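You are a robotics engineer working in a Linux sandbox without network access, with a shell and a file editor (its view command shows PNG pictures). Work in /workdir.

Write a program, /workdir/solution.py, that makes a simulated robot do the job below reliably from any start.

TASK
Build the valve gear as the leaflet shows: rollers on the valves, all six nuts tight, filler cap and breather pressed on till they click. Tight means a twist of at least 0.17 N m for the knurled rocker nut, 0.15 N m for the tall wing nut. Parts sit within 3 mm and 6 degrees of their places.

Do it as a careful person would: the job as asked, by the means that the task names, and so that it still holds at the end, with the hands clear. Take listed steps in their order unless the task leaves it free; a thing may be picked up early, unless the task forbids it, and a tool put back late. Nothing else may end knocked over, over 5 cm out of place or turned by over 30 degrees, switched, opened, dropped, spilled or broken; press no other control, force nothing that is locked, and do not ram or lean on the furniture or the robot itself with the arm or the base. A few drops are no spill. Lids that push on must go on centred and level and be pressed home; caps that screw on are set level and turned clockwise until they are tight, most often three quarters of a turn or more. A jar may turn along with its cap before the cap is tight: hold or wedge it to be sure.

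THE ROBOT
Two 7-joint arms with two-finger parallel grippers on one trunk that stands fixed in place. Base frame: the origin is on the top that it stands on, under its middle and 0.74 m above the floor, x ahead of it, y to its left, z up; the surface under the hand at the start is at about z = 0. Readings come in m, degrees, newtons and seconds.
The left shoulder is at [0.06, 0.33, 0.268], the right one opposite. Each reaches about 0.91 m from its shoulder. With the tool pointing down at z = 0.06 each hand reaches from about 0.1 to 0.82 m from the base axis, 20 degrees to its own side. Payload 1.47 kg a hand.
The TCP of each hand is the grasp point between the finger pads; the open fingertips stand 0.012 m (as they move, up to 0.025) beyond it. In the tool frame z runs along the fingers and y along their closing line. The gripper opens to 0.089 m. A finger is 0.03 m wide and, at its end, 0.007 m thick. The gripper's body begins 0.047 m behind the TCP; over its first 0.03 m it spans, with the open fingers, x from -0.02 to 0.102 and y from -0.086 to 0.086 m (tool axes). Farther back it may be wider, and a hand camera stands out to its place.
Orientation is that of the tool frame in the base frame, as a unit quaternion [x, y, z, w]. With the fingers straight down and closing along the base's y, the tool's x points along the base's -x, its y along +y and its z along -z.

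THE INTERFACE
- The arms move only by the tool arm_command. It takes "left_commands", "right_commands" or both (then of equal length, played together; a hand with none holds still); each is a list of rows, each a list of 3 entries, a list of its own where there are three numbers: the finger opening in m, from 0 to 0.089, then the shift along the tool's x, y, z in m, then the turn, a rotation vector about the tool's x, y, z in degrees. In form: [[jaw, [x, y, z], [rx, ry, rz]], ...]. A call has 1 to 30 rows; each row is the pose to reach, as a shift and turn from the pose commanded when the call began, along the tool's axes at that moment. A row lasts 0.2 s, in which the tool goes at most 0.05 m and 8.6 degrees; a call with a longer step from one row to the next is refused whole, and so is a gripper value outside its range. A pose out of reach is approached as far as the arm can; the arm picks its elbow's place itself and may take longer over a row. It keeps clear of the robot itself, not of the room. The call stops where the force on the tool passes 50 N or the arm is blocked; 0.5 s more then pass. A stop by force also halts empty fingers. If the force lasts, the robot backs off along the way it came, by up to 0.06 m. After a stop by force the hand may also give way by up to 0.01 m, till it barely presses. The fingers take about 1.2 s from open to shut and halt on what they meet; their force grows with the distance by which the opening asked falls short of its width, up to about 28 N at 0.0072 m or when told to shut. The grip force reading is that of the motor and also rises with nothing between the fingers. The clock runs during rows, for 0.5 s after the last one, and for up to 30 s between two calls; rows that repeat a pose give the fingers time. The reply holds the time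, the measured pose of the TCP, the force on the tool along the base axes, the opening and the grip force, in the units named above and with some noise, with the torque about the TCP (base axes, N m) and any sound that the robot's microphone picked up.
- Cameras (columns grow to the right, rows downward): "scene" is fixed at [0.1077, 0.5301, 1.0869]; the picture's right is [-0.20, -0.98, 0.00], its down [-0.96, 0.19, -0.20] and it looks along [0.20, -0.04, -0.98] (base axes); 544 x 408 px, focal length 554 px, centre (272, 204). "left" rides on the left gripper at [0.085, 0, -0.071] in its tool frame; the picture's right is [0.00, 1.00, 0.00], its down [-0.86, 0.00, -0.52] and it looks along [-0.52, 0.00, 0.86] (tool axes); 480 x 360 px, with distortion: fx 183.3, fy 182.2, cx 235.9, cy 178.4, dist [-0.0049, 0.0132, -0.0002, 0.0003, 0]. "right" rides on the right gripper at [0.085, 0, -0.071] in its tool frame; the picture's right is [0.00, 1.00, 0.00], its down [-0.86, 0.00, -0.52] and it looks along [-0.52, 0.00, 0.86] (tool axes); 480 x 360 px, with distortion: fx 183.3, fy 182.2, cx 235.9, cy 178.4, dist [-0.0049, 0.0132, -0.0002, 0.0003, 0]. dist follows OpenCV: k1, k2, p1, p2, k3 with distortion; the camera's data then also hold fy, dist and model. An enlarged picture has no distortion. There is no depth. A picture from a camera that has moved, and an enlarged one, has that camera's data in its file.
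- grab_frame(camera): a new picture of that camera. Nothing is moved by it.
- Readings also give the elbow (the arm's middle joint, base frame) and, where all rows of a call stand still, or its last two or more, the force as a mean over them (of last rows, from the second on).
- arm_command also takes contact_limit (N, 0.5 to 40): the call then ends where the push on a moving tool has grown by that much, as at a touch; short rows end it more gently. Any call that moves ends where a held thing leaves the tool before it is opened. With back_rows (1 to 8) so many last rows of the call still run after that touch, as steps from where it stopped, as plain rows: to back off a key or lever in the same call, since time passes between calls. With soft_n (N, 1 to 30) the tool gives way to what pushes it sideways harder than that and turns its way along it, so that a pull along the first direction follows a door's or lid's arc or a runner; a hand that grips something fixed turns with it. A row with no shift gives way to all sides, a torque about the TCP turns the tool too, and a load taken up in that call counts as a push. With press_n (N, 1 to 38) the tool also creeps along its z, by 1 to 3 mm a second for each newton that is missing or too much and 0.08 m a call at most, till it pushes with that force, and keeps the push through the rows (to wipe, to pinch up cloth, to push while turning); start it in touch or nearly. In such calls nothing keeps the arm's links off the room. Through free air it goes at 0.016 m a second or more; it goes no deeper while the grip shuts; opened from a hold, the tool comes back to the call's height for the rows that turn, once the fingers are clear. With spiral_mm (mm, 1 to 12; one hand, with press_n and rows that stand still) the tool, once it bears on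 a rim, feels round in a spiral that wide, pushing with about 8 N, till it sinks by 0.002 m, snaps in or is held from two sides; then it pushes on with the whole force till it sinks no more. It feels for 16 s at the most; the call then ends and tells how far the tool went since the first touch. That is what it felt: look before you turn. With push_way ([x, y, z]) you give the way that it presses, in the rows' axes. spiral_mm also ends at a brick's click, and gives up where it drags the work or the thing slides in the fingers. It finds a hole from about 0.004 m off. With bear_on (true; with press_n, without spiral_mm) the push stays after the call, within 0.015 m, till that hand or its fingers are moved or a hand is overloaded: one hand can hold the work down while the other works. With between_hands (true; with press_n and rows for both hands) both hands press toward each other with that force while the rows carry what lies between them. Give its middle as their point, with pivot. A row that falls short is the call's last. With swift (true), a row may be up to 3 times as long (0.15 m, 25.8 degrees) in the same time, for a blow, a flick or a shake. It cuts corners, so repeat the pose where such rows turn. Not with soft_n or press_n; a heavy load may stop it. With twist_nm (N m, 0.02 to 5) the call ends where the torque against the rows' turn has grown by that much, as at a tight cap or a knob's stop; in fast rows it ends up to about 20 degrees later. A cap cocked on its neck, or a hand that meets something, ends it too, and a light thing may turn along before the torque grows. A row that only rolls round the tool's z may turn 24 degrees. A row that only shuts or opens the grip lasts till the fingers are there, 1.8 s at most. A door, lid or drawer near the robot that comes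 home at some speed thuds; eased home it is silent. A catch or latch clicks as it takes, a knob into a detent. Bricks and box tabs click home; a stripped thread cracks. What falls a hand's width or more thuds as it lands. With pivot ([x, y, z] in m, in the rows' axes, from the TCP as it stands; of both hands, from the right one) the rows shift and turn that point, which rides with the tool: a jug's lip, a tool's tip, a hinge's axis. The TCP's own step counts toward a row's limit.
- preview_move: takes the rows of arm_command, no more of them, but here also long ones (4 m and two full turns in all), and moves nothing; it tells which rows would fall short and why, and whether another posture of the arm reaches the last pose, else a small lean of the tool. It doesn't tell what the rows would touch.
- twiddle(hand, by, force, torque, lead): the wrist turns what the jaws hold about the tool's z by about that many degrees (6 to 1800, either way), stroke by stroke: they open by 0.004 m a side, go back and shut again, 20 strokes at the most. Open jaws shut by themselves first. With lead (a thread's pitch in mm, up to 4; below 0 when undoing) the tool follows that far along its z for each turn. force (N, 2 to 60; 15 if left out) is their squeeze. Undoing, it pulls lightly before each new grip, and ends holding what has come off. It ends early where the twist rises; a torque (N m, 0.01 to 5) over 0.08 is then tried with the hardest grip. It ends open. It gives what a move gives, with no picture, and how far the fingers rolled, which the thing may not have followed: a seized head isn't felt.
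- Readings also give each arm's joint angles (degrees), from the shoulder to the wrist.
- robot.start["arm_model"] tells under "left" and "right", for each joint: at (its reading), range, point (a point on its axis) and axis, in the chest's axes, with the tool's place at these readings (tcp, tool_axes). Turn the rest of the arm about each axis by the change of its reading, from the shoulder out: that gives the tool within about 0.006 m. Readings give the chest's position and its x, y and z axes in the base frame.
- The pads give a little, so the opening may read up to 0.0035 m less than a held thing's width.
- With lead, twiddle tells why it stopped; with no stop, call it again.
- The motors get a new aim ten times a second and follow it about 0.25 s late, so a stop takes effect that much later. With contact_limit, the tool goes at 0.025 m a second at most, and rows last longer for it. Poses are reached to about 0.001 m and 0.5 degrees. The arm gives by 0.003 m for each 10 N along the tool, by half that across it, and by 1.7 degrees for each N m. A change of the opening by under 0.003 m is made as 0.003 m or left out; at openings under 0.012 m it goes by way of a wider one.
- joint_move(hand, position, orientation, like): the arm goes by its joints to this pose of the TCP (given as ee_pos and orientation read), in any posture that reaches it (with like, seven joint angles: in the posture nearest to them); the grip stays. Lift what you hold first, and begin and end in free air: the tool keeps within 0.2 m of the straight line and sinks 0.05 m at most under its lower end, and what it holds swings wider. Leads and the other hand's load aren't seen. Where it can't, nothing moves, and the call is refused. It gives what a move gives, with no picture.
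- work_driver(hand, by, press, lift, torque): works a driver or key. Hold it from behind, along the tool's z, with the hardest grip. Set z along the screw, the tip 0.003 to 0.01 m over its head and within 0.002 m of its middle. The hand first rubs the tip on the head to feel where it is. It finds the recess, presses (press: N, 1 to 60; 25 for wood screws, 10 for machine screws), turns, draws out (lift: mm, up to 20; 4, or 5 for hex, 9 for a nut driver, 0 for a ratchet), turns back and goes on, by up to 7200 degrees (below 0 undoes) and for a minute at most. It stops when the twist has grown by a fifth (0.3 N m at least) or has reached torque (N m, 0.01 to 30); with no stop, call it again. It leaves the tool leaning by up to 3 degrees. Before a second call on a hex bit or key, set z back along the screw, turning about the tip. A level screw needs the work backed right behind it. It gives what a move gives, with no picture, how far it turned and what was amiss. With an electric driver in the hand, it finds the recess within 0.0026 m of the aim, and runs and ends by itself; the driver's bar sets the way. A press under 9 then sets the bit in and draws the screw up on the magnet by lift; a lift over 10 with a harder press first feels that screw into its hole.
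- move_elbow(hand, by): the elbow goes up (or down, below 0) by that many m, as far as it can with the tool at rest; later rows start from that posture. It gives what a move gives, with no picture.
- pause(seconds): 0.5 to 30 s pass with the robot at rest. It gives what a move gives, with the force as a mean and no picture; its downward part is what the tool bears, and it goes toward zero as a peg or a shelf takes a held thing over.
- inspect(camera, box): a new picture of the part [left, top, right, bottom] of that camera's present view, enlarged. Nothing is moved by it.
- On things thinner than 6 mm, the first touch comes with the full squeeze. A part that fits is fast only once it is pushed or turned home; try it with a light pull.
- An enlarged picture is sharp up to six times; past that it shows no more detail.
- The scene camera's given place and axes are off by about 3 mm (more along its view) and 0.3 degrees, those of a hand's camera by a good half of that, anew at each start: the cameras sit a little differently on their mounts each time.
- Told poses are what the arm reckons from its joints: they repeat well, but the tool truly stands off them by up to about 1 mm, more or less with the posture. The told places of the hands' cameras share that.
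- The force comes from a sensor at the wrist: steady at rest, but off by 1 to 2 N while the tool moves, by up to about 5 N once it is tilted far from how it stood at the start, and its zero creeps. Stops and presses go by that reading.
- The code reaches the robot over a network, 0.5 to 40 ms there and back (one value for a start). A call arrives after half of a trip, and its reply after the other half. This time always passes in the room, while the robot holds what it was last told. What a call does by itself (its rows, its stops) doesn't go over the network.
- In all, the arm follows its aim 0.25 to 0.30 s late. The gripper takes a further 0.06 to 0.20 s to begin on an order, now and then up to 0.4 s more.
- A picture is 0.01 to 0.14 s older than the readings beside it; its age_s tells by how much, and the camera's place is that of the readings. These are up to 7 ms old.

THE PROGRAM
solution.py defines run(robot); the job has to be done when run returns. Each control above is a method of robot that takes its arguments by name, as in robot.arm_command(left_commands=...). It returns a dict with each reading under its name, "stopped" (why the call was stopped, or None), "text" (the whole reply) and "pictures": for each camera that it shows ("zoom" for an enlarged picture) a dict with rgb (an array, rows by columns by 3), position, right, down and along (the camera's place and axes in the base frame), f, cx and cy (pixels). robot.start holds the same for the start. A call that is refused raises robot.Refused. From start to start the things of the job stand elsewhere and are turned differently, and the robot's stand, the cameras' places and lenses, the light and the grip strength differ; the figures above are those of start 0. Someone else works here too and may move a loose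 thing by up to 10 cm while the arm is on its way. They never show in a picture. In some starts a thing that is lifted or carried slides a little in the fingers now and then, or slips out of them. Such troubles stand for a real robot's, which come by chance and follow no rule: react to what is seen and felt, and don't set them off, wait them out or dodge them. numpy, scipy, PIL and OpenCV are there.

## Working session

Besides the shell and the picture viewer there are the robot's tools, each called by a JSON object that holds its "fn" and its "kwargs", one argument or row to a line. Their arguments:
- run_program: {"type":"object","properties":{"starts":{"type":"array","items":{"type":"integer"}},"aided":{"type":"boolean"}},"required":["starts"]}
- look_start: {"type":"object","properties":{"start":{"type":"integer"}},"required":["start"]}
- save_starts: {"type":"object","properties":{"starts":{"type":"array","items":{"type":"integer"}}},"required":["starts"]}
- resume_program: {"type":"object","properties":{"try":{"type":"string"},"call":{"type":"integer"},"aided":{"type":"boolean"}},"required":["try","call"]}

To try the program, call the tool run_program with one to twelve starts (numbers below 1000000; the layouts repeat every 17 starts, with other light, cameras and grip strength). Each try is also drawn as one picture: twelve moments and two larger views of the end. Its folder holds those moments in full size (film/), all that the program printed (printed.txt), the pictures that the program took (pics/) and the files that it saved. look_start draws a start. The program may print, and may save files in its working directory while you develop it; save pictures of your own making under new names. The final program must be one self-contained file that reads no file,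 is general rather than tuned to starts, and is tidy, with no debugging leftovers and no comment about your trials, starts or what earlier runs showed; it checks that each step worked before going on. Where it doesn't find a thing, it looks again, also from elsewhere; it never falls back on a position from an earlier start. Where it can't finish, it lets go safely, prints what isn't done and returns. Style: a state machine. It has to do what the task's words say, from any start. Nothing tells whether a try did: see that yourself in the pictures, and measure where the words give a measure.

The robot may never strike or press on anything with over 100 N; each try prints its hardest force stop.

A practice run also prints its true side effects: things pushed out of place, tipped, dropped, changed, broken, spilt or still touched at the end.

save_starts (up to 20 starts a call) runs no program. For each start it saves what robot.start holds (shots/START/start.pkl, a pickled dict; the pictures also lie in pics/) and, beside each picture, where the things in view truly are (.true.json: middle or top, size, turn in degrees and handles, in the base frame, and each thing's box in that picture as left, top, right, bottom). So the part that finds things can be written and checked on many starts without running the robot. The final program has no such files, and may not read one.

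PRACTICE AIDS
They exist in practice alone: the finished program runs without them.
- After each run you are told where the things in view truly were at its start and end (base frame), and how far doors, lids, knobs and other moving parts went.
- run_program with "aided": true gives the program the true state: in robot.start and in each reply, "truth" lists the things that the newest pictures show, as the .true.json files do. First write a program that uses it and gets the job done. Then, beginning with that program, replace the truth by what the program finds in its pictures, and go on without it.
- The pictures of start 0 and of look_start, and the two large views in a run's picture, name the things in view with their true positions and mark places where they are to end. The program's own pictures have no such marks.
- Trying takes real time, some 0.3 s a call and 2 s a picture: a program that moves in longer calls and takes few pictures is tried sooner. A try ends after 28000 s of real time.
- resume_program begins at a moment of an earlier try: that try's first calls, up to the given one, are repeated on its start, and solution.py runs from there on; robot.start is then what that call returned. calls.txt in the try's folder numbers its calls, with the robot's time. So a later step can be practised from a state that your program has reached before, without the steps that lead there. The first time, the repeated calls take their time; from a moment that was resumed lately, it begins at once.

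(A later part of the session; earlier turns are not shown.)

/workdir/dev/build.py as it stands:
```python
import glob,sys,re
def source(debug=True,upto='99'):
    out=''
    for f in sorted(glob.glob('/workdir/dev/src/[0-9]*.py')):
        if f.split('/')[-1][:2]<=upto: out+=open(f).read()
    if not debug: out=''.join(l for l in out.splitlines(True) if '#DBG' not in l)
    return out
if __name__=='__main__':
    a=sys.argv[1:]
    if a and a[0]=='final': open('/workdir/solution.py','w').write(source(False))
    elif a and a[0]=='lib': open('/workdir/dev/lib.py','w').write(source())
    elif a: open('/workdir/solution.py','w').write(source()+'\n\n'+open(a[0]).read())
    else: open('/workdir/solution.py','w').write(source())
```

```bash
cd /workdir; cat > /tmp/tk.py <<'E'
import sys, ast
d, name = sys.argv[1], sys.argv[2]
last = None
for l in open(f'/workdir/runs/{d}/pictures.txt'):
    m = eval(l)
    for t in m['truth'] or []:
        if name in t['name']:
            c = tuple(round(v*1000) for v in t['centre'])
            seen = globals().setdefault('S', [])
            if m['width'] > 0.026 or True:
                if not any(max(abs(a-b) for a,b in zip(c,s)) < 4 for s in seen):
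                    seen.append(c); print(m['n'], m['t'], t['name'], c, t.get('yaw'), t.get('tilt'))
E
python3 /tmp/tk.py 025_start72 "knurled"; cat dev/dv.py | head -80
```

```text
8 12.7 knurled rocker nut (329, 725, 11) 90.0 90
8 12.7 knurled rocker nut (125, 401, 8) -98.0 0
8 12.7 knurled rocker nut (302, 442, 8) 173.0 8
8 12.7 knurled rocker nut (48, 591, 8) 157.0 0
632 997.1 knurled rocker nut (302, 442, 64) 173.0 9
639 1011.5 knurled rocker nut (369, 412, 8) 153.0 0
656 1035.9 knurled rocker nut (48, 591, 62) 156.0 0
662 1046.2 knurled rocker nut (64, 488, 9) 123.0 38
734 1108.6 knurled rocker nut (369, 412, 62) 153.0 0
740 1119.8 knurled rocker nut (241, 382, 120) 107.0 1
750 1292.9 knurled rocker nut (240, 383, 101) -107.0 0
771 1331.3 knurled rocker nut (102, 1650, -728) -65.0 90
849 1483.3 knurled rocker nut (63, 487, 64) 122.0 39
858 1495.7 knurled rocker nut (240, 421, 119) 143.0 0
874 1864.6 knurled rocker nut (240, 423, 104) 76.0 0
918 1981.2 knurled rocker nut (124, 401, 62) -98.0 0
932 2006.2 knurled rocker nut (111, 563, 8) -112.0 0
946 2028.1 knurled rocker nut (111, 562, 60) -113.0 0
952 2038.5 knurled rocker nut (239, 462, 118) -119.0 0
962 2237.5 knurled rocker nut (240, 463, 101) -134.0 0
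import sys,json,glob,pickle,time
sys.path.insert(0,'/workdir/dev')
import build
exec(compile(build.source(),'/workdir/dev/lib.py','exec'))
open('/workdir/dev/lib.py','w').write(build.source())
from PIL import Image
np.set_printoptions(precision=4,suppress=True,linewidth=170)
def rundir(run): return glob.glob(f'/workdir/runs/{run:03d}_*')[0]
def raw(run,n):
    f=glob.glob(f'{rundir(run)}/pics/{n:03d}_*.png')[0]
    d=json.load(open(f[:-4]+'.json')); d['rgb']=np.array(Image.open(f).convert('RGB')); return d
def load(run,n,mount=None): return Picture(raw(run,n),mount)
def overlay(p,items,k=2,gain=1,crop=None,others=None):
    im=p.rgb if gain==1 else (255*(p.rgb/255.)**(1/gain)).astype(np.uint8)
    im=cv2.resize(im,None,fx=k,fy=k,interpolation=cv2.INTER_CUBIC); allp=[]
    for j,(s,T) in enumerate(items):
        _,px,n=p.outline(s,T,others); allp.append(px)
        for u in (px+0.5)*k-0.5: cv2.circle(im,tuple(np.round(u*16).astype(int).tolist()),14,[(0,255,255),(255,0,255),(0,255,0)][j%3],-1,cv2.LINE_AA,4)
    if crop is not None and len(np.vstack(allp)):
        a=np.vstack(allp); lo=np.maximum(0,(a.min(0)-crop)*k).astype(int); hi=((a.max(0)+crop)*k).astype(int); im=im[lo[1]:hi[1],lo[0]:hi[0]]
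    return im
def save(ims,cols=1,out='/workdir/v/a.png',cell=None,labels=None):
    if cell: ims=[cv2.resize(i,None,fx=min(cell[0]/i.shape[1],cell[1]/i.shape[0]),fy=min(cell[0]/i.shape[1],cell[1]/i.shape[0]),interpolation=cv2.INTER_AREA) for i in ims]
    h=max(i.shape[0] for i in ims); w=max(i.shape[1] for i in ims); cols=min(cols,len(ims))
    M=np.zeros((h*((len(ims)+cols-1)//cols),w*cols,3),np.uint8)
    for k,i in enumerate(ims):
        M[(k//cols)*h:(k//cols)*h+i.shape[0],(k%cols)*w:(k%cols)*w+i.shape[1]]=i
        if labels: cv2.putText(M,str(labels[k]),((k%cols)*w+3,(k//cols)*h+13),cv2.FONT_HERSHEY_SIMPLEX,0.42,(0,255,255),1,cv2.LINE_AA)
    Image.fromarray(M).save(out)
def say(*a): print(*a)
TR=pickle.load(open('/workdir/dev/truth.pkl','rb'))
class Run:
    def __init__(s,name):
        s.d=f'/workdir/runs/{name}'; s.start=int(name.split('start')[-1]); s.meta={}
        for l in open(s.d+'/pictures.txt'): m=eval(l); s.meta[m['n']]=m
        s.log=open(s.d+'/log.txt').read().split('\n'); s.mount=None; s.H=shift(*TR[s.start%17]['H'],0)
        if os.path.exists(s.d+'/cal.pkl'): s.H,s.mount=pickle.load(open(s.d+'/cal.pkl','rb'))
    def pic(s,n):
        f=glob.glob(f'{s.d}/pics/{n:03d}_*.png')[0]; d=json.load(open(f[:-4]+'.json')); d['rgb']=np.array(Image.open(f).convert('RGB')); m=s.meta[n]
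        p=Picture(d,np.array(m['tool']),m['width'],np.array(m['mount']) if s.mount is None else s.mount); p.name=n; p.tool=np.array(m['tool']); p.truth=m.get('truth'); p.width=m['width']; return p
    def heads(s): return [s.pic(int(l.split()[1])) for l in s.log if l.startswith('head ')]
    def survey(s): return [s.pic(int(l.split()[1])) for l in s.log if l[:1].isdigit()]
    def closes(s,name=''):
        for l in s.log:
            if l.startswith('close') and name in l:
                c=np.array(eval('['+l.split('[')[1])); ns=eval('['+l.split('[')[2]); nm=l[6:l.index('[')-1]
                th=[x for x in s.things() if x['name']==nm and span(x['centre'],c)<0.003]
                yield nm,c,(th[0] if th else None),[s.pic(n) for n in ns]
    def things(s): return pickle.load(open(s.d+'/things.pkl','rb'))
    def bench(s):
        b=Bench([np.array([0.06,0.33,0]),np.array([0.06,-0.33,0])]); b.station=s.H; b.leaflet=shift(0.24); return b
import os
D13=[f'013_start{s}' for s in (18,19,20,21,22,23,24,25,26,28,30,33)]
```

```bash
cd /workdir; grep -n "gasket" runs/025_start72/log.txt | grep -v known | head -5; sed -n '694,700p' runs/025_start72/log.txt | cut -c1-200; echo; sed -n '384,404p' runs/025_start81/log.txt | cut -c1-200; grep -h -A2 "PLAN 6 gasket" runs/02[345]*/log.txt | grep "plan " | cut -c1-150 | awk '{print $2,$9,$10,$11,$12,$13,$14}' | sort | uniq -c; cat dev/src/30_tables.py
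```

```text
6:   recognised [8] 248 gasket <(392.5,578.9,6.5) yaw 169.7 tilt 3.1 m1468 e0.80 t0.96> asket:1468
7:   recognised [8] 248 gasket <(268.7,99.6,0.5) yaw 47.4 tilt 1.1 m158 e0.08 t0.74> asket:158
194:  examined gasket [292, 295] <(391.7,574.3,8.1) yaw 169.6 tilt 5.2 m3175 e0.77 t0.99> from (392.5,578.9,6.5) yaw 169.7 tilt 3.1
695:2673 cpu438 MEASURE 6 gasket
696:2673 cpu438 PLAN 6 gasket
2673 cpu438 CHOOSE 6 
2673 cpu438 MEASURE 6 gasket
2673 cpu438 PLAN 6 gasket
  plan seat (432.3,571.3,35.8) yaw -100.4 tilt 5.1v G (-42.9,-4.0,23.8) yaw 90.0 tilt 0.0v w 0.008199999999999999 open 0.02 1.9
2673 cpu439 PICK 6 gasket
  swing (516.5,131.1,264.1) yaw -149.2 tilt 7.4v [136. -45. -83. 102. -50.  91. -90.] -> (431.0,571.6,80.8) yaw -100.4 tilt 5.1v [ -34.   -6.   -1.  129.    5.   54. -138.] 1
  pre-grasp 1171 <(392.0,575.9,8.0) yaw 169.7 tilt 5.1 m1372 e0.79 t0.97> [ 0.4  1.4 -0.3]

  check [564] <(289.3,551.4,95.0) yaw -131.1 tilt 2.2 m106 e0.74 t0.97> [-0.1 -0.6  1.1] [ 0.6 -0.  -0.3] yaw -12 tilt 0/0.1
1539 cpu171 CHOOSE 6 
1539 cpu171 MEASURE 6 gasket
1539 cpu171 PLAN 6 gasket
  plan seat (398.2,651.3,35.3) yaw -87.0 tilt 0.2v G (-42.9,0.0,23.8) yaw -90.0 tilt 0.0v w 0.008199999999999999 open 0.02 1.3
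1539 cpu172 PICK 6 gasket
  pre-grasp 567 <(441.3,654.1,11.4) yaw 3.1 tilt 0.2 m1356 e0.81 t0.95> [ 0.3  0.6 -0.1]
  gripped 0.0081 [-0.6  1.   0.2] [-0.2  0.8  0.1]
  true [0.6 0.4 0.6] yaw -0 tilt 0/0.2
  hold 574 <(441.3,654.0,66.4) yaw 3.2 tilt 0.1 m1056 e0.71 t0.95> [-0.5  0.1  0.1] [-0.  -0.1 -0.2] <(441.3,654.0,66.5) yaw 3.3 tilt 0.1 m1055 e0.72 t0.95> [-0.5  0.1 -0. ] [-0.1 -0.2 -0.2]
1554 cpu172 FIT 6 gasket
  swing (398.5,652.2,90.4) yaw -86.7 tilt 0.4v [   0.   16.  -45.  127.   17.   43. -143.] -> (332.3,491.4,156.9) yaw 90.1 tilt 0.3v [-31. -29.   0. 149.  -0.  60.  60.] 1
  true [ 0.2 -0.1  0. ] yaw -0 tilt 0/0.2
  hold 580 <(289.7,491.7,80.4) yaw -179.8 tilt 0.4 m1030 e0.75 t0.90> [-0.4 -0.1 -0.4] [ 0.2 -0.  -0.1] <(289.7,491.7,80.5) yaw -179.8 tilt 0.6 m1037 e0.76 t0.90> [-0.4 -0.  -0.5] [ 0.3 -0.1 -0.1]
  head <(288.9,491.5,-0.1) yaw 0.1 tilt 0.3 m8 e0.43 t0.43> [-0.4 -0.3 -0.2] error 0.8
  lowered 0 to 21.0 [0.3 1.4 0. ] [-0.16, -0.1, -0.03] stopped in row 8 (left hand): the force on the tool changed by as much as was asked; the commanded pose now lies on the row's line, as far along 
  true [0.4 0.4 0.1] yaw -0 tilt 0/0.3
  hold 585 <(288.5,490.8,81.1) yaw -179.9 tilt 0.3 m1015 e0.73 t0.90> [ 0.2 -0.1 -0.2] [ 0.1 -0.   0. ] <(288.5,490.8,81.1) yaw -179.9 tilt 0.4 m1019 e0.73 t0.90> [ 0.2 -0.1 -0.2] [ 0.1 -0.1  0. ]
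  head <(288.9,491.8,0.0) yaw 0.1 tilt 0.2 m88 e0.48 t0.44> [-0.4 -0.  -0. ] error 1.2
  lowered 1 to 20.2 [0.5 1.4 0.2] [-0.13, -0.11, -0.05] stopped in row 8 (left hand): the force on the tool changed by as much as was asked; the commanded pose now lies on the row's line, as far along
TROUBLE FIT the gasket does not go home
      1 move (-42.9,-4.4,25.2) yaw -90.0 tilt 11.3v w
      1 seat (-42.9,-0.0,23.8) yaw -90.0 tilt 0.0v w
      1 seat (-42.9,-0.0,23.8) yaw 90.0 tilt 0.0v w
      1 seat (-42.9,-4.0,23.8) yaw 90.0 tilt 0.0v w
      1 seat (-42.9,-4.0,24.0) yaw -90.0 tilt 0.0v w
      8 seat (-42.9,0.0,23.8) yaw -90.0 tilt 0.0v w
      1 seat (-42.9,0.0,23.8) yaw 90.0 tilt 0.0v w
      1 seat (42.9,-0.0,25.2) yaw -90.0 tilt 0.0v w
      1 seat (42.9,-0.0,25.4) yaw -90.0 tilt 0.0v w
      2 seat (42.9,0.0,23.8) yaw -90.0 tilt 0.0v w
      1 seat (42.9,0.0,23.8) yaw 90.0 tilt 0.0v w
      1 seat (42.9,0.0,25.1) yaw 90.0 tilt 0.0v w
      2 seat (42.9,0.0,25.3) yaw -90.0 tilt 0.0v w


# ---------------------------------------------------------------- the things of the job (millimetres)
# A part's frame has its origin in the middle of its underside and z up as it is fitted.
# The station's frame is the head's: on the bench under its middle, the pushrods towards +x.

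VALVES = (-60, -20, 20, 60)
END_STUDS = (-96, 96)
NUT_PITCH, WING_PITCH = 1.25 * MM, 1.0 * MM

ROD = Shape([drum(0, 0, 7.8, (0, 69), "steel")])
GUIDE = Shape([slab(0, 0, 16, 58, (0, 10), "cream", 4.2)],
              [(0, y, z, 9, side) for y in (-20, 20) for z, side in ((0, -1), (10, 1))])
ROCKER = Shape([block((-21, 30.5), (-7.5, 7.5), (6.2, 16), "gold", 2.5),
                *(block((-9.5, 9.5), (s * 7.5, s * 10.2), (0, 16), "gold") for s in (-1, 1)),
                *(block((-29.5, -21), (s * 4.5, s * 7.5), (6.8, 15.3), "gold") for s in (-1, 1)),
                moved(shift(-25 * MM, 0, 11 * MM) @ turn(X, 90), drum(0, 0, 10, (-4.3, 4.3), "steel")),
                drum(25, 0, 8.2, (16, 19), "black")],
               [(0, 0, 16, 8.6, 1), (0, 0, 6.2, 8.6, -1)])
NUT = Shape([drum(0, 0, 22, (4, 14.8), "black"), drum(0, 0, 13.5, (0, 4), "black")],
            [(0, 0, 14.8, 9.3, 1), (0, 0, 0, 9, -1)], 1.2)
GASKET = Shape([*(block((s * 38.8, s * 47), (-76, 76), (0, 4), "cork") for s in (-1, 1)),
                *(block((-47, 47), (s * 76, s * 106), (0, 4), "cork") for s in (-1, 1))],
               [(0, y, z, 7, side) for y in END_STUDS for z, side in ((0, -1), (4, 1))], 2.5)
COVER = Shape([*(block((-47, 47), (s * 76.3, s * 106), (0, 4.4), "red") for s in (-1, 1)),
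               *(block((s * 39.5, s * 47), (-76.3, 76.3), (0, 4.4), "red") for s in (-1, 1)),
               slab(0, 0, 84, 158, (5, 62), "clear"),
               *(block((s * 38, s * 43), (-79.8, 79.8), (59, 61.3), "red") for s in (-1, 1)),
               *(block((-38, 38), (s * 74.5, s * 79.8), (59, 61.3), "red") for s in (-1, 1)),
               drum(0, 0, 27.6, (63, 84.3), "red"),
               drum(0, -52, 19.7, (62, 64), "red"), drum(0, -52, 11.6, (64, 74.2), "red")],
              [(0, y, 4.4, 7, 1) for y in END_STUDS] + [(0, 0, 84.3, 20, 1)], 2.5)
WING_NUT = Shape([drum(0, 0, 14, (0, 22.5), "steel"), drum(0, 0, 9.8, (22.5, 65), "steel"),
                  slab(0, 0, 37.5, 7.7, (65, 77), "steel", 2.5)])
CAP = Shape([drum(0, 0, 37.4, (1.5, 14.7), "yellow"), drum(0, 0, 34, (0, 1.5), "yellow")], [(0, 0, 0, 28, -1)])
BREATHER = Shape([drum(0, 0, 18.2, (0, 12), "black"), drum(0, 0, 27, (12, 28.4), "blue"),
                  drum(0, 0, 28.4, (28.4, 30.4), "steel"), drum(0, 0, 23.8, (32, 32.5), "steel")])

HEAD = Shape([slab(0, 0, 125, 233, (0, 5.5), "dark", 6), slab(0, 0, 96, 214, (5.5, 42.5), "dark", 8),
              slab(0, 0, 96, 214, (42.5, 50), "cream", 8),
              *(slab(0, y, 14.7, 14.7, (50, 83.8), "steel") for y in VALVES),
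              *(drum(0, y, 8, (83.8, 106), "steel") for y in VALVES),
              *(drum(-25, y, 19.3, (50, 77), "blue") for y in VALVES),
              *(drum(-25, y, 21, (77, 79), "black") for y in VALVES),
              *(drum(-25, y, 6.5, (79, 83.2), "steel") for y in VALVES),
              *(drum(0, y, 5.6, (50, 74.3), "steel") for y in END_STUDS)],
             [(25, y, 50, 8.4, 1) for y in VALVES], 2.5)
HOLDER = Shape([slab(0, -222, 124, 156, (0, 22), "dark", 4)], step=3)
TRAY = Shape([slab(5.5, 221.7, 139, 155.5, (0, 4), "dark", 4),
              *(slab(37.2, 222 + y, 53.7, 14.2, (4, 13.7), "cream") for y in VALVES),
              *(drum(37.2, 222 + y, 6.2, (13.7, 21), "steel") for y in VALVES),
              *(drum(-34, 222 + y, 6.2, (4, 11), "steel") for y in VALVES)], step=2.5)
RACK = Shape([slab(160.2, 185, 107.5, 223.5, (0, 4), "dark", 4),
              *(slab(160.2, 186 + y, 104.5, 10.5, (4, 11.5), "cream") for y in (-86, 86)),
              *(drum(160.2, 186 + y, 5.2, (4, 18), "steel") for y in END_STUDS)], step=2.5)
STATION = Shape(HEAD.list + HOLDER.list + TRAY.list, step=4)
LEAFLET = Shape([moved(turn(Y, 25), block((0, 6), (-219, 219), heights, "cream"))
                 for heights in ((0, 30), (30, 60), (60, 110), (110, 190), (190, 310))], step=10)


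@dataclass(eq=False)
class Grip:
    """Where the pads can pinch a part (mm): the middle of the closing line, the width there, the turns that take y
    to that line, and how far the fingertips may reach past it. A grip that costs 1 only serves to move the part."""
    middle: tuple
    width: float
    ways: list
    depth: float
    cost: float = 0.0


@dataclass(eq=False)
class Kind:
    """A kind of part and how it is fitted."""
    name: str
    shape: Shape
    tint: str
    seats: list  # where such parts are fitted, in the station's frame
    entry: float  # how high above its seat it meets the rim of its hole or the tip of its stud
    grips: list
    rests: list  # the ways it can lie
    leans: tuple  # by how many degrees it may lean on something
    twins: tuple = ()  # turns that leave it as it was
    is_round: bool = False
    homes: list = field(default_factory=list)  # where such parts stand ready, if they have a stand
    slant: float = 0.0  # how far the tool may lean from the part's axis while fitting it
    fall: float = 0.0  # how far above its seat the fingers have to let go
    leeway: int = 0  # the gap (mm) that the open fingers keep from other things at the seat
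    plain: float = 0.5  # the share of its edges that show when it is there
    fastening: str = ""
    torque: float = 0.0

    @property
    def is_small(self):
        return self.shape.reach < 0.05


def places(x, ys, z):
    return [shift(x * MM, y * MM, z * MM) for y in ys]


UPRIGHT, ON_SIDE, OTHER_SIDE, OVERTURNED = (turn(X, a) for a in (0, 90, -90, 180))
HALF_TURN = turn(Z, 180)
ANY_WAY, EITHER_WAY = [UPRIGHT, ON_SIDE, OVERTURNED], (HALF_TURN, OVERTURNED, HALF_TURN @ OVERTURNED)
ALL_ROUND = [turn(Z, a) for a in range(0, 360, 15)]
ACROSS_X, ACROSS_Y, ACROSS_Z = ALL_ROUND[6::12], ALL_ROUND[::12], [ON_SIDE, OTHER_SIDE]

RODS = Kind("pushrod", ROD, "steel", places(25, VALVES, 14.5), 0.0355,
            [Grip((0, 0, z), 7.8, ALL_ROUND, 7) for z in (62, 7)], [ON_SIDE], (10, 20), (OVERTURNED,), True,
            homes=places(36, (-281, -241, -201, -161), 4.5), slant=57, plain=0.35)
GUIDES = Kind("pushrod guide", GUIDE, "cream", places(25, (-40, 40), 50), 0.034,
              [Grip((0, 0, 5), 58, ACROSS_Y, 3), Grip((0, 0, 5), 16, ACROSS_X, 3, 0.5),
               Grip((0, 0, 5), 10, ACROSS_Z, 6, 1)], [UPRIGHT, turn(Y, 90)], (18,), EITHER_WAY, slant=23)
ROCKERS = Kind("rocker", ROCKER, "gold", places(0, VALVES, 77.8), 0.0232,
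               [Grip((0, 0, 10), 20.4, ACROSS_Y, 6), Grip((0.5, 0, 11), 60, ACROSS_X, 7, 1),
                Grip((0, 0, 11), 15, ACROSS_Y, 7, 1), Grip((0, 0, 8), 16, ACROSS_Z, 7, 1)],
               ANY_WAY + [OTHER_SIDE], (18,), slant=34)
NUTS = Kind("knurled nut", NUT, "black", places(0, VALVES, 94), 0.013,
            [Grip((0, 0, 9.5), 22, ALL_ROUND, 3.5), Grip((0, 0, 7.4), 14.8, ACROSS_Z, 7, 1)],
            ANY_WAY, (20, 40), is_round=True, fastening="twiddle", torque=0.17)
GASKETS = Kind("gasket", GASKET, "cork", places(0, [0], 50), 0.025,
               [Grip((x, 0, 2), 8.2, ACROSS_X, 3) for x in (-42.9, 42.9)], [UPRIGHT], (5,), EITHER_WAY,
               slant=5, fall=0.013, leeway=-2)
COVERS = Kind("cover", COVER, "red", places(0, [0], 54), 0.021,
              [Grip((0, 0, 76), 27.6, ALL_ROUND, 8)], [UPRIGHT], (5,), slant=12, plain=0.4)
WING_NUTS = Kind("wing nut", WING_NUT, "steel", places(0, END_STUDS, 58.4), 0.0166,
                 [Grip((0, 0, 73), 7.7, ACROSS_Y, 7), Grip((0, 0, 40), 9.8, ALL_ROUND, 7, 1),
                  Grip((0, 0, 14), 14, ALL_ROUND, 7, 1)], [UPRIGHT, ON_SIDE], (10, 20), (HALF_TURN,),
                 homes=places(-36, (-276, -166), 22), plain=0.35, fastening="strokes", torque=0.15)
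BREATHERS = Kind("breather", BREATHER, "cream", places(0, [-52], 118.4), 0.011,
                 [Grip((0, 0, 23), 27, ALL_ROUND, 8), Grip((0, 0, 16.25), 32.5, ACROSS_Z, 7, 1)],
                 ANY_WAY, (15, 30), is_round=True, fastening="press")
CAPS = Kind("filler cap", CAP, "yellow", places(0, [0], 130.4), 0.009,
            [Grip((0, 0, 8.5), 37.4, ALL_ROUND, 5), Grip((0, 0, 7.75), 15.5, ACROSS_Z, 9, 1)],
            ANY_WAY, (15,), is_round=True, fastening="press")
LEAFLET_ORDER = (RODS, GUIDES, ROCKERS, NUTS, GASKETS, COVERS, WING_NUTS, BREATHERS, CAPS)


# ---------------------------------------------------------------- the gripper (tool frame)

CAMERA = pose((0.085, 0, -0.071), spin(Y * -31.2) @ spin(Z * 90))
WIDEST = 0.089


def fingertip(opening):
    """How far the fingertips stand beyond the TCP."""
    return np.sqrt(0.055 ** 2 - (opening / 2 - 0.009) ** 2) - 0.03


def strut(a, b, width, thickness):
    """A link of the gripper between two points (y, z)."""
    (ya, za), (yb, zb) = a, b
    lean = np.degrees(np.arctan2(ya - yb, zb - za))
    return moved(shift(0, ya * MM, za * MM) @ turn(X, lean),
                 slab(0, 0, width, thickness, (-4, span(a, b) + 4), "black"))


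@lru_cache(maxsize=None)
def gripper(opening_mm, shut_to_mm=None):
    """The gripper's solids; with shut_to_mm, all that its fingers sweep while they shut that far."""
    half, inner = opening_mm / 2, (opening_mm if shut_to_mm is None else shut_to_mm) / 2
    tip = fingertip(2 * inner * MM) / MM
    solids = [block((-24, 35), (-54, 54), (-150, -46), "steel"), block((-58, -24), (-35, 35), (-150, -78), "black"),
              drum(0, 0, 90, (-290, -150), "steel"), block((66, 103), (-20, 20), (-112, -54), "clear"),
              block((35, 70), (-20, 20), (-150, -95), "clear")]
    for s in (-1, 1):
        solids += [block((-15, 15), (s * inner, s * (half + 7)), (tip - 38, tip), "black"),
                   block((-8, 8), (s * (half + 7), s * (half + 13.5)), (tip - 45, tip - 10), "black"),
                   strut((s * (half + 8), tip - 44), (s * (half + 44), tip - 68), 22, 16),
                   strut((s * (half + 8), tip - 44), (s * 20, -68), 26, 12)]
    return Solids.of(solids)


@lru_cache(maxsize=None)
def gripper_points(opening_mm, shut_to_mm):
    """Points (as columns) all over the gripper as it shuts, closest together on the fingers."""
    solids, points = gripper(opening_mm, shut_to_mm), []
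    for frame, half in zip(solids.frames, solids.half):
        behind = max(0.0, -frame[2, 3] - 0.01)
        half = half + min(0.1 * behind, 2 * MM)
        ranges = [np.linspace(-h, h, 2 + int(2 * h / (4 * MM + 0.05 * behind))) for h in half]
        grid = np.stack(np.meshgrid(*ranges), -1).reshape(-1, 3)
        points.append(carry(frame, grid[(np.abs(grid) == half).any(1)]))
    points = np.vstack(points)
    return columns(points[solids.distance(points) < 8 * MM])
```

```bash
cd /workdir; awk '$1>2860' runs/025_start72/trace.txt | cut -c1-260 | head -30
```

```text
refused [-118.  -72.   30.  149.   18.  119.  -27.] (128.3,413.6,270.0) yaw 79.7 tilt 22.2v joint_move was refused: it found no way there; nothing moved
refused [-116.  -69.   29.  148.   17.  118.  -34.] (126.2,416.4,273.7) yaw 69.3 tilt 23.3v joint_move was refused: it found no way there; nothing moved
refused [-114.  -65.   28.  147.   16.  117.  -41.] (124.0,420.0,276.9) yaw 58.9 tilt 24.4v joint_move was refused: it found no way there; nothing moved
refused [-112.  -62.   27.  146.   14.  116.  -48.] (121.8,424.1,279.5) yaw 48.6 tilt 25.5v joint_move was refused: it found no way there; nothing moved
refused [-110.  -59.   27.  145.   13.  115.  -56.] (119.8,428.9,281.4) yaw 38.4 tilt 26.6v joint_move was refused: it found no way there; nothing moved
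refused [-118.  -72.   30.  149.   18.  119.  -27.] (128.3,413.6,270.0) yaw 79.7 tilt 22.2v joint_move was refused: it found no way there; nothing moved
refused [-116.  -69.   29.  148.   17.  118.  -34.] (126.2,416.4,273.7) yaw 69.3 tilt 23.3v joint_move was refused: it found no way there; nothing moved
refused [-114.  -65.   28.  147.   16.  117.  -41.] (124.0,420.0,276.9) yaw 58.9 tilt 24.4v joint_move was refused: it found no way there; nothing moved
refused [-112.  -62.   27.  146.   14.  116.  -48.] (121.8,424.1,279.5) yaw 48.6 tilt 25.5v joint_move was refused: it found no way there; nothing moved
refused [-110.  -59.   27.  145.   13.  115.  -56.] (119.8,428.9,281.4) yaw 38.4 tilt 26.6v joint_move was refused: it found no way there; nothing moved
refused [-118.  -72.   30.  149.   18.  119.  -27.] (128.3,413.6,270.0) yaw 79.7 tilt 22.2v joint_move was refused: it found no way there; nothing moved
refused [-116.  -69.   29.  148.   17.  118.  -34.] (126.2,416.4,273.7) yaw 69.3 tilt 23.3v joint_move was refused: it found no way there; nothing moved
refused [-114.  -65.   28.  147.   16.  117.  -41.] (124.0,420.0,276.9) yaw 58.9 tilt 24.4v joint_move was refused: it found no way there; nothing moved
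refused [-112.  -62.   27.  146.   14.  116.  -48.] (121.8,424.1,279.5) yaw 48.6 tilt 25.5v joint_move was refused: it found no way there; nothing moved
refused [-110.  -59.   27.  145.   13.  115.  -56.] (119.8,428.9,281.4) yaw 38.4 tilt 26.6v joint_move was refused: it found no way there; nothing moved
refused [-118.  -72.   30.  149.   18.  119.  -27.] (128.3,413.6,270.0) yaw 79.7 tilt 22.2v joint_move was refused: it found no way there; nothing moved
refused [-116.  -69.   29.  148.   17.  118.  -34.] (126.2,416.4,273.7) yaw 69.3 tilt 23.3v joint_move was refused: it found no way there; nothing moved
refused [-114.  -65.   28.  147.   16.  117.  -41.] (124.0,420.0,276.9) yaw 58.9 tilt 24.4v joint_move was refused: it found no way there; nothing moved
refused [-112.  -62.   27.  146.   14.  116.  -48.] (121.8,424.1,279.5) yaw 48.6 tilt 25.5v joint_move was refused: it found no way there; nothing moved
refused [-110.  -59.   27.  145.   13.  115.  -56.] (119.8,428.9,281.4) yaw 38.4 tilt 26.6v joint_move was refused: it found no way there; nothing moved
refused [-118.  -72.   30.  149.   18.  119.  -27.] (128.3,413.6,270.0) yaw 79.7 tilt 22.2v joint_move was refused: it found no way there; nothing moved
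refused [-116.  -69.   29.  148.   17.  118.  -34.] (126.2,416.4,273.7) yaw 69.3 tilt 23.3v joint_move was refused: it found no way there; nothing moved
refused [-114.  -65.   28.  147.   16.  117.  -41.] (124.0,420.0,276.9) yaw 58.9 tilt 24.4v joint_move was refused: it found no way there; nothing moved
refused [-112.  -62.   27.  146.   14.  116.  -48.] (121.8,424.1,279.5) yaw 48.6 tilt 25.5v joint_move was refused: it found no way there; nothing moved
refused [-110.  -59.   27.  145.   13.  115.  -56.] (119.8,428.9,281.4) yaw 38.4 tilt 26.6v joint_move was refused: it found no way there; nothing moved
refused [-118.  -72.   30.  149.   18.  119.  -27.] (128.3,413.6,270.0) yaw 79.7 tilt 22.2v joint_move was refused: it found no way there; nothing moved
refused [-116.  -69.   29.  148.   17.  118.  -34.] (126.2,416.4,273.7) yaw 69.3 tilt 23.3v joint_move was refused: it found no way there; nothing moved
refused [-114.  -65.   28.  147.   16.  117.  -41.] (124.0,420.0,276.9) yaw 58.9 tilt 24.4v joint_move was refused: it found no way there; nothing moved
refused [-112.  -62.   27.  146.   14.  116.  -48.] (121.8,424.1,279.5) yaw 48.6 tilt 25.5v joint_move was refused: it found no way there; nothing moved
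refused [-110.  -59.   27.  145.   13.  115.  -56.] (119.8,428.9,281.4) yaw 38.4 tilt 26.6v joint_move was refused: it found no way there; nothing moved
```

```bash
cd /workdir; grep -v "^refused" runs/025_start72/trace.txt | awk '$1>2860' | cut -c1-230 | head -30; grep -c "^refused" runs/025_*/trace.txt
```

```text
2861.7 4354 l n14 {'contact_limit': 6} (239.7,346.1,155.7) yaw 0.0 tilt 0.1v w0.008 F[0.5, 0.2, 0.7] T[0.12, 0.25, 0.02] q[-11, -66, 6, 174, 6, 72, -10] stopped in row 11 (left hand): the force on the tool changed by as much as wa
2865.8 4358 l n9 {'twist_nm': 0.1} (239.9,345.8,155.3) yaw -179.3 tilt 0.4v w0.008 F[-2.6, 2.7, 1.8] T[0.13, 0.24, 0.04] q[31, -76, -34, 172, -33, 82, -153] 
2867.4 4360 l n2  (240.8,345.3,155.1) yaw -179.4 tilt 0.2v w0.02 F[0.9, 0.2, 0.3] T[0.05, 0.16, 0.02] q[31, -75, -34, 172, -33, 82, -153] 
2868.3 4361 l n10  (240.5,345.1,157.6) yaw -179.4 tilt 0.2v w0.02 F[0.9, 0.2, 0.3] T[0.06, 0.16, 0.03] q[31, -75, -34, 171, -33, 82, -153] 
2874.0 4370 l n22  (239.8,346.4,155.5) yaw -18.2 tilt 0.3v w0.0205 F[0.8, 0.3, 0.6] T[0.04, 0.12, 0.02] q[-7, -66, 2, 174, 2, 72, -25] 
2880.0 4379 l n4  (239.7,346.4,155.4) yaw 0.6 tilt 0.2v w0.02 F[1.0, -0.3, 0.2] T[0.11, 0.16, 0.02] q[-11, -66, 6, 174, 6, 72, -10] 
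2885.5 4390 l n2  (239.7,346.4,155.6) yaw 0.5 tilt 0.2v w0.008 F[1.0, 0.1, 1.0] T[0.04, 0.14, 0.03] q[-11, -66, 6, 174, 6, 72, -10] 
2893.1 4403 l n9 {'twist_nm': 0.1} (239.7,346.2,154.9) yaw -179.0 tilt 0.3v w0.008 F[1.8, -0.3, 0.4] T[0.03, 0.11, 0.01] q[30, -76, -34, 172, -33, 82, -154] 
2898.2 4407 l n2  (239.7,346.1,154.8) yaw -179.0 tilt 0.3v w0.02 F[1.0, 0.3, 0.3] T[0.05, 0.18, 0.02] q[30, -75, -34, 172, -33, 82, -154] 
2899.3 4411 l n10  (240.0,346.1,157.2) yaw -179.0 tilt 0.3v w0.02 F[1.1, 0.2, 0.1] T[0.05, 0.19, 0.02] q[30, -76, -33, 172, -32, 82, -154] 
2909.7 4424 l n22  (239.3,346.4,154.7) yaw -17.8 tilt 0.2v w0.0205 F[0.8, 0.4, 0.4] T[-0.02, 0.15, 0.02] q[-8, -66, 3, 174, 3, 72, -26] 
2918.9 4435 l n6  (239.3,346.2,154.6) yaw 1.0 tilt 0.2v w0.0205 F[0.7, 0.3, 0.5] T[0.0, 0.17, 0.02] q[-13, -66, 8, 174, 8, 72, -11] 
2923.4 4439 l n2  (239.8,346.3,155.3) yaw 1.0 tilt 0.0v w0.008 F[1.3, 0.1, 2.9] T[-0.01, 0.14, 0.02] q[-13, -66, 8, 174, 8, 72, -11] 
2927.0 4447 l n9 {'twist_nm': 0.1} (240.4,346.3,155.0) yaw -178.4 tilt 0.3v w0.008 F[1.3, -2.4, 3.7] T[0.1, -0.19, 0.03] q[28, -74, -32, 172, -31, 81, -154] 
2933.3 4459 l n2  (239.4,346.5,154.3) yaw -178.5 tilt 0.3v w0.02 F[0.6, 0.5, 0.6] T[0.0, 0.11, 0.03] q[28, -75, -32, 172, -31, 81, -155] 
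2941.5 4467 l n10  (239.1,346.5,156.7) yaw -178.5 tilt 0.3v w0.02 F[0.8, 0.2, 0.7] T[0.05, 0.14, 0.03] q[28, -75, -32, 172, -31, 81, -155] 
2949.1 4476 l n22  (240.0,345.1,156.6) yaw 121.7 tilt 0.2v w0.02 F[0.7, 0.0, 0.3] T[0.08, 0.12, 0.02] q[76, -116, -49, 165, -55, 125, -176] 
2971.9 4507 l n11 {'contact_limit': 10} (239.6,344.9,196.4) yaw 121.8 tilt 0.3v w0.02 F[0.8, 0.4, 0.4] T[0.03, 0.14, 0.02] q[80, -108, -41, 160, -48, 123, -173] 
2993.1 4534 l n9  (277.0,361.4,247.8) yaw 166.1 tilt 9.4v w0.04 F[0.9, 0.0, -0.2] T[0.09, 0.15, 0.0] q[73, -99, -42, 149, -44, 113, -143] 
3003.9 4553 l n7  (307.7,288.4,224.8) yaw 170.2 tilt 23.8v w0.04 F[1.4, 0.3, -0.1] T[0.05, 0.21, 0.11] q[98, -58, -54, 138, -42, 110, -127] 
runs/025_start68/trace.txt:8
runs/025_start69/trace.txt:3
runs/025_start70/trace.txt:0
runs/025_start71/trace.txt:2
runs/025_start72/trace.txt:38
runs/025_start73/trace.txt:4
runs/025_start75/trace.txt:0
runs/025_start76/trace.txt:2
runs/025_start77/trace.txt:37
runs/025_start78/trace.txt:10
runs/025_start81/trace.txt:5
runs/025_start84/trace.txt:8
```

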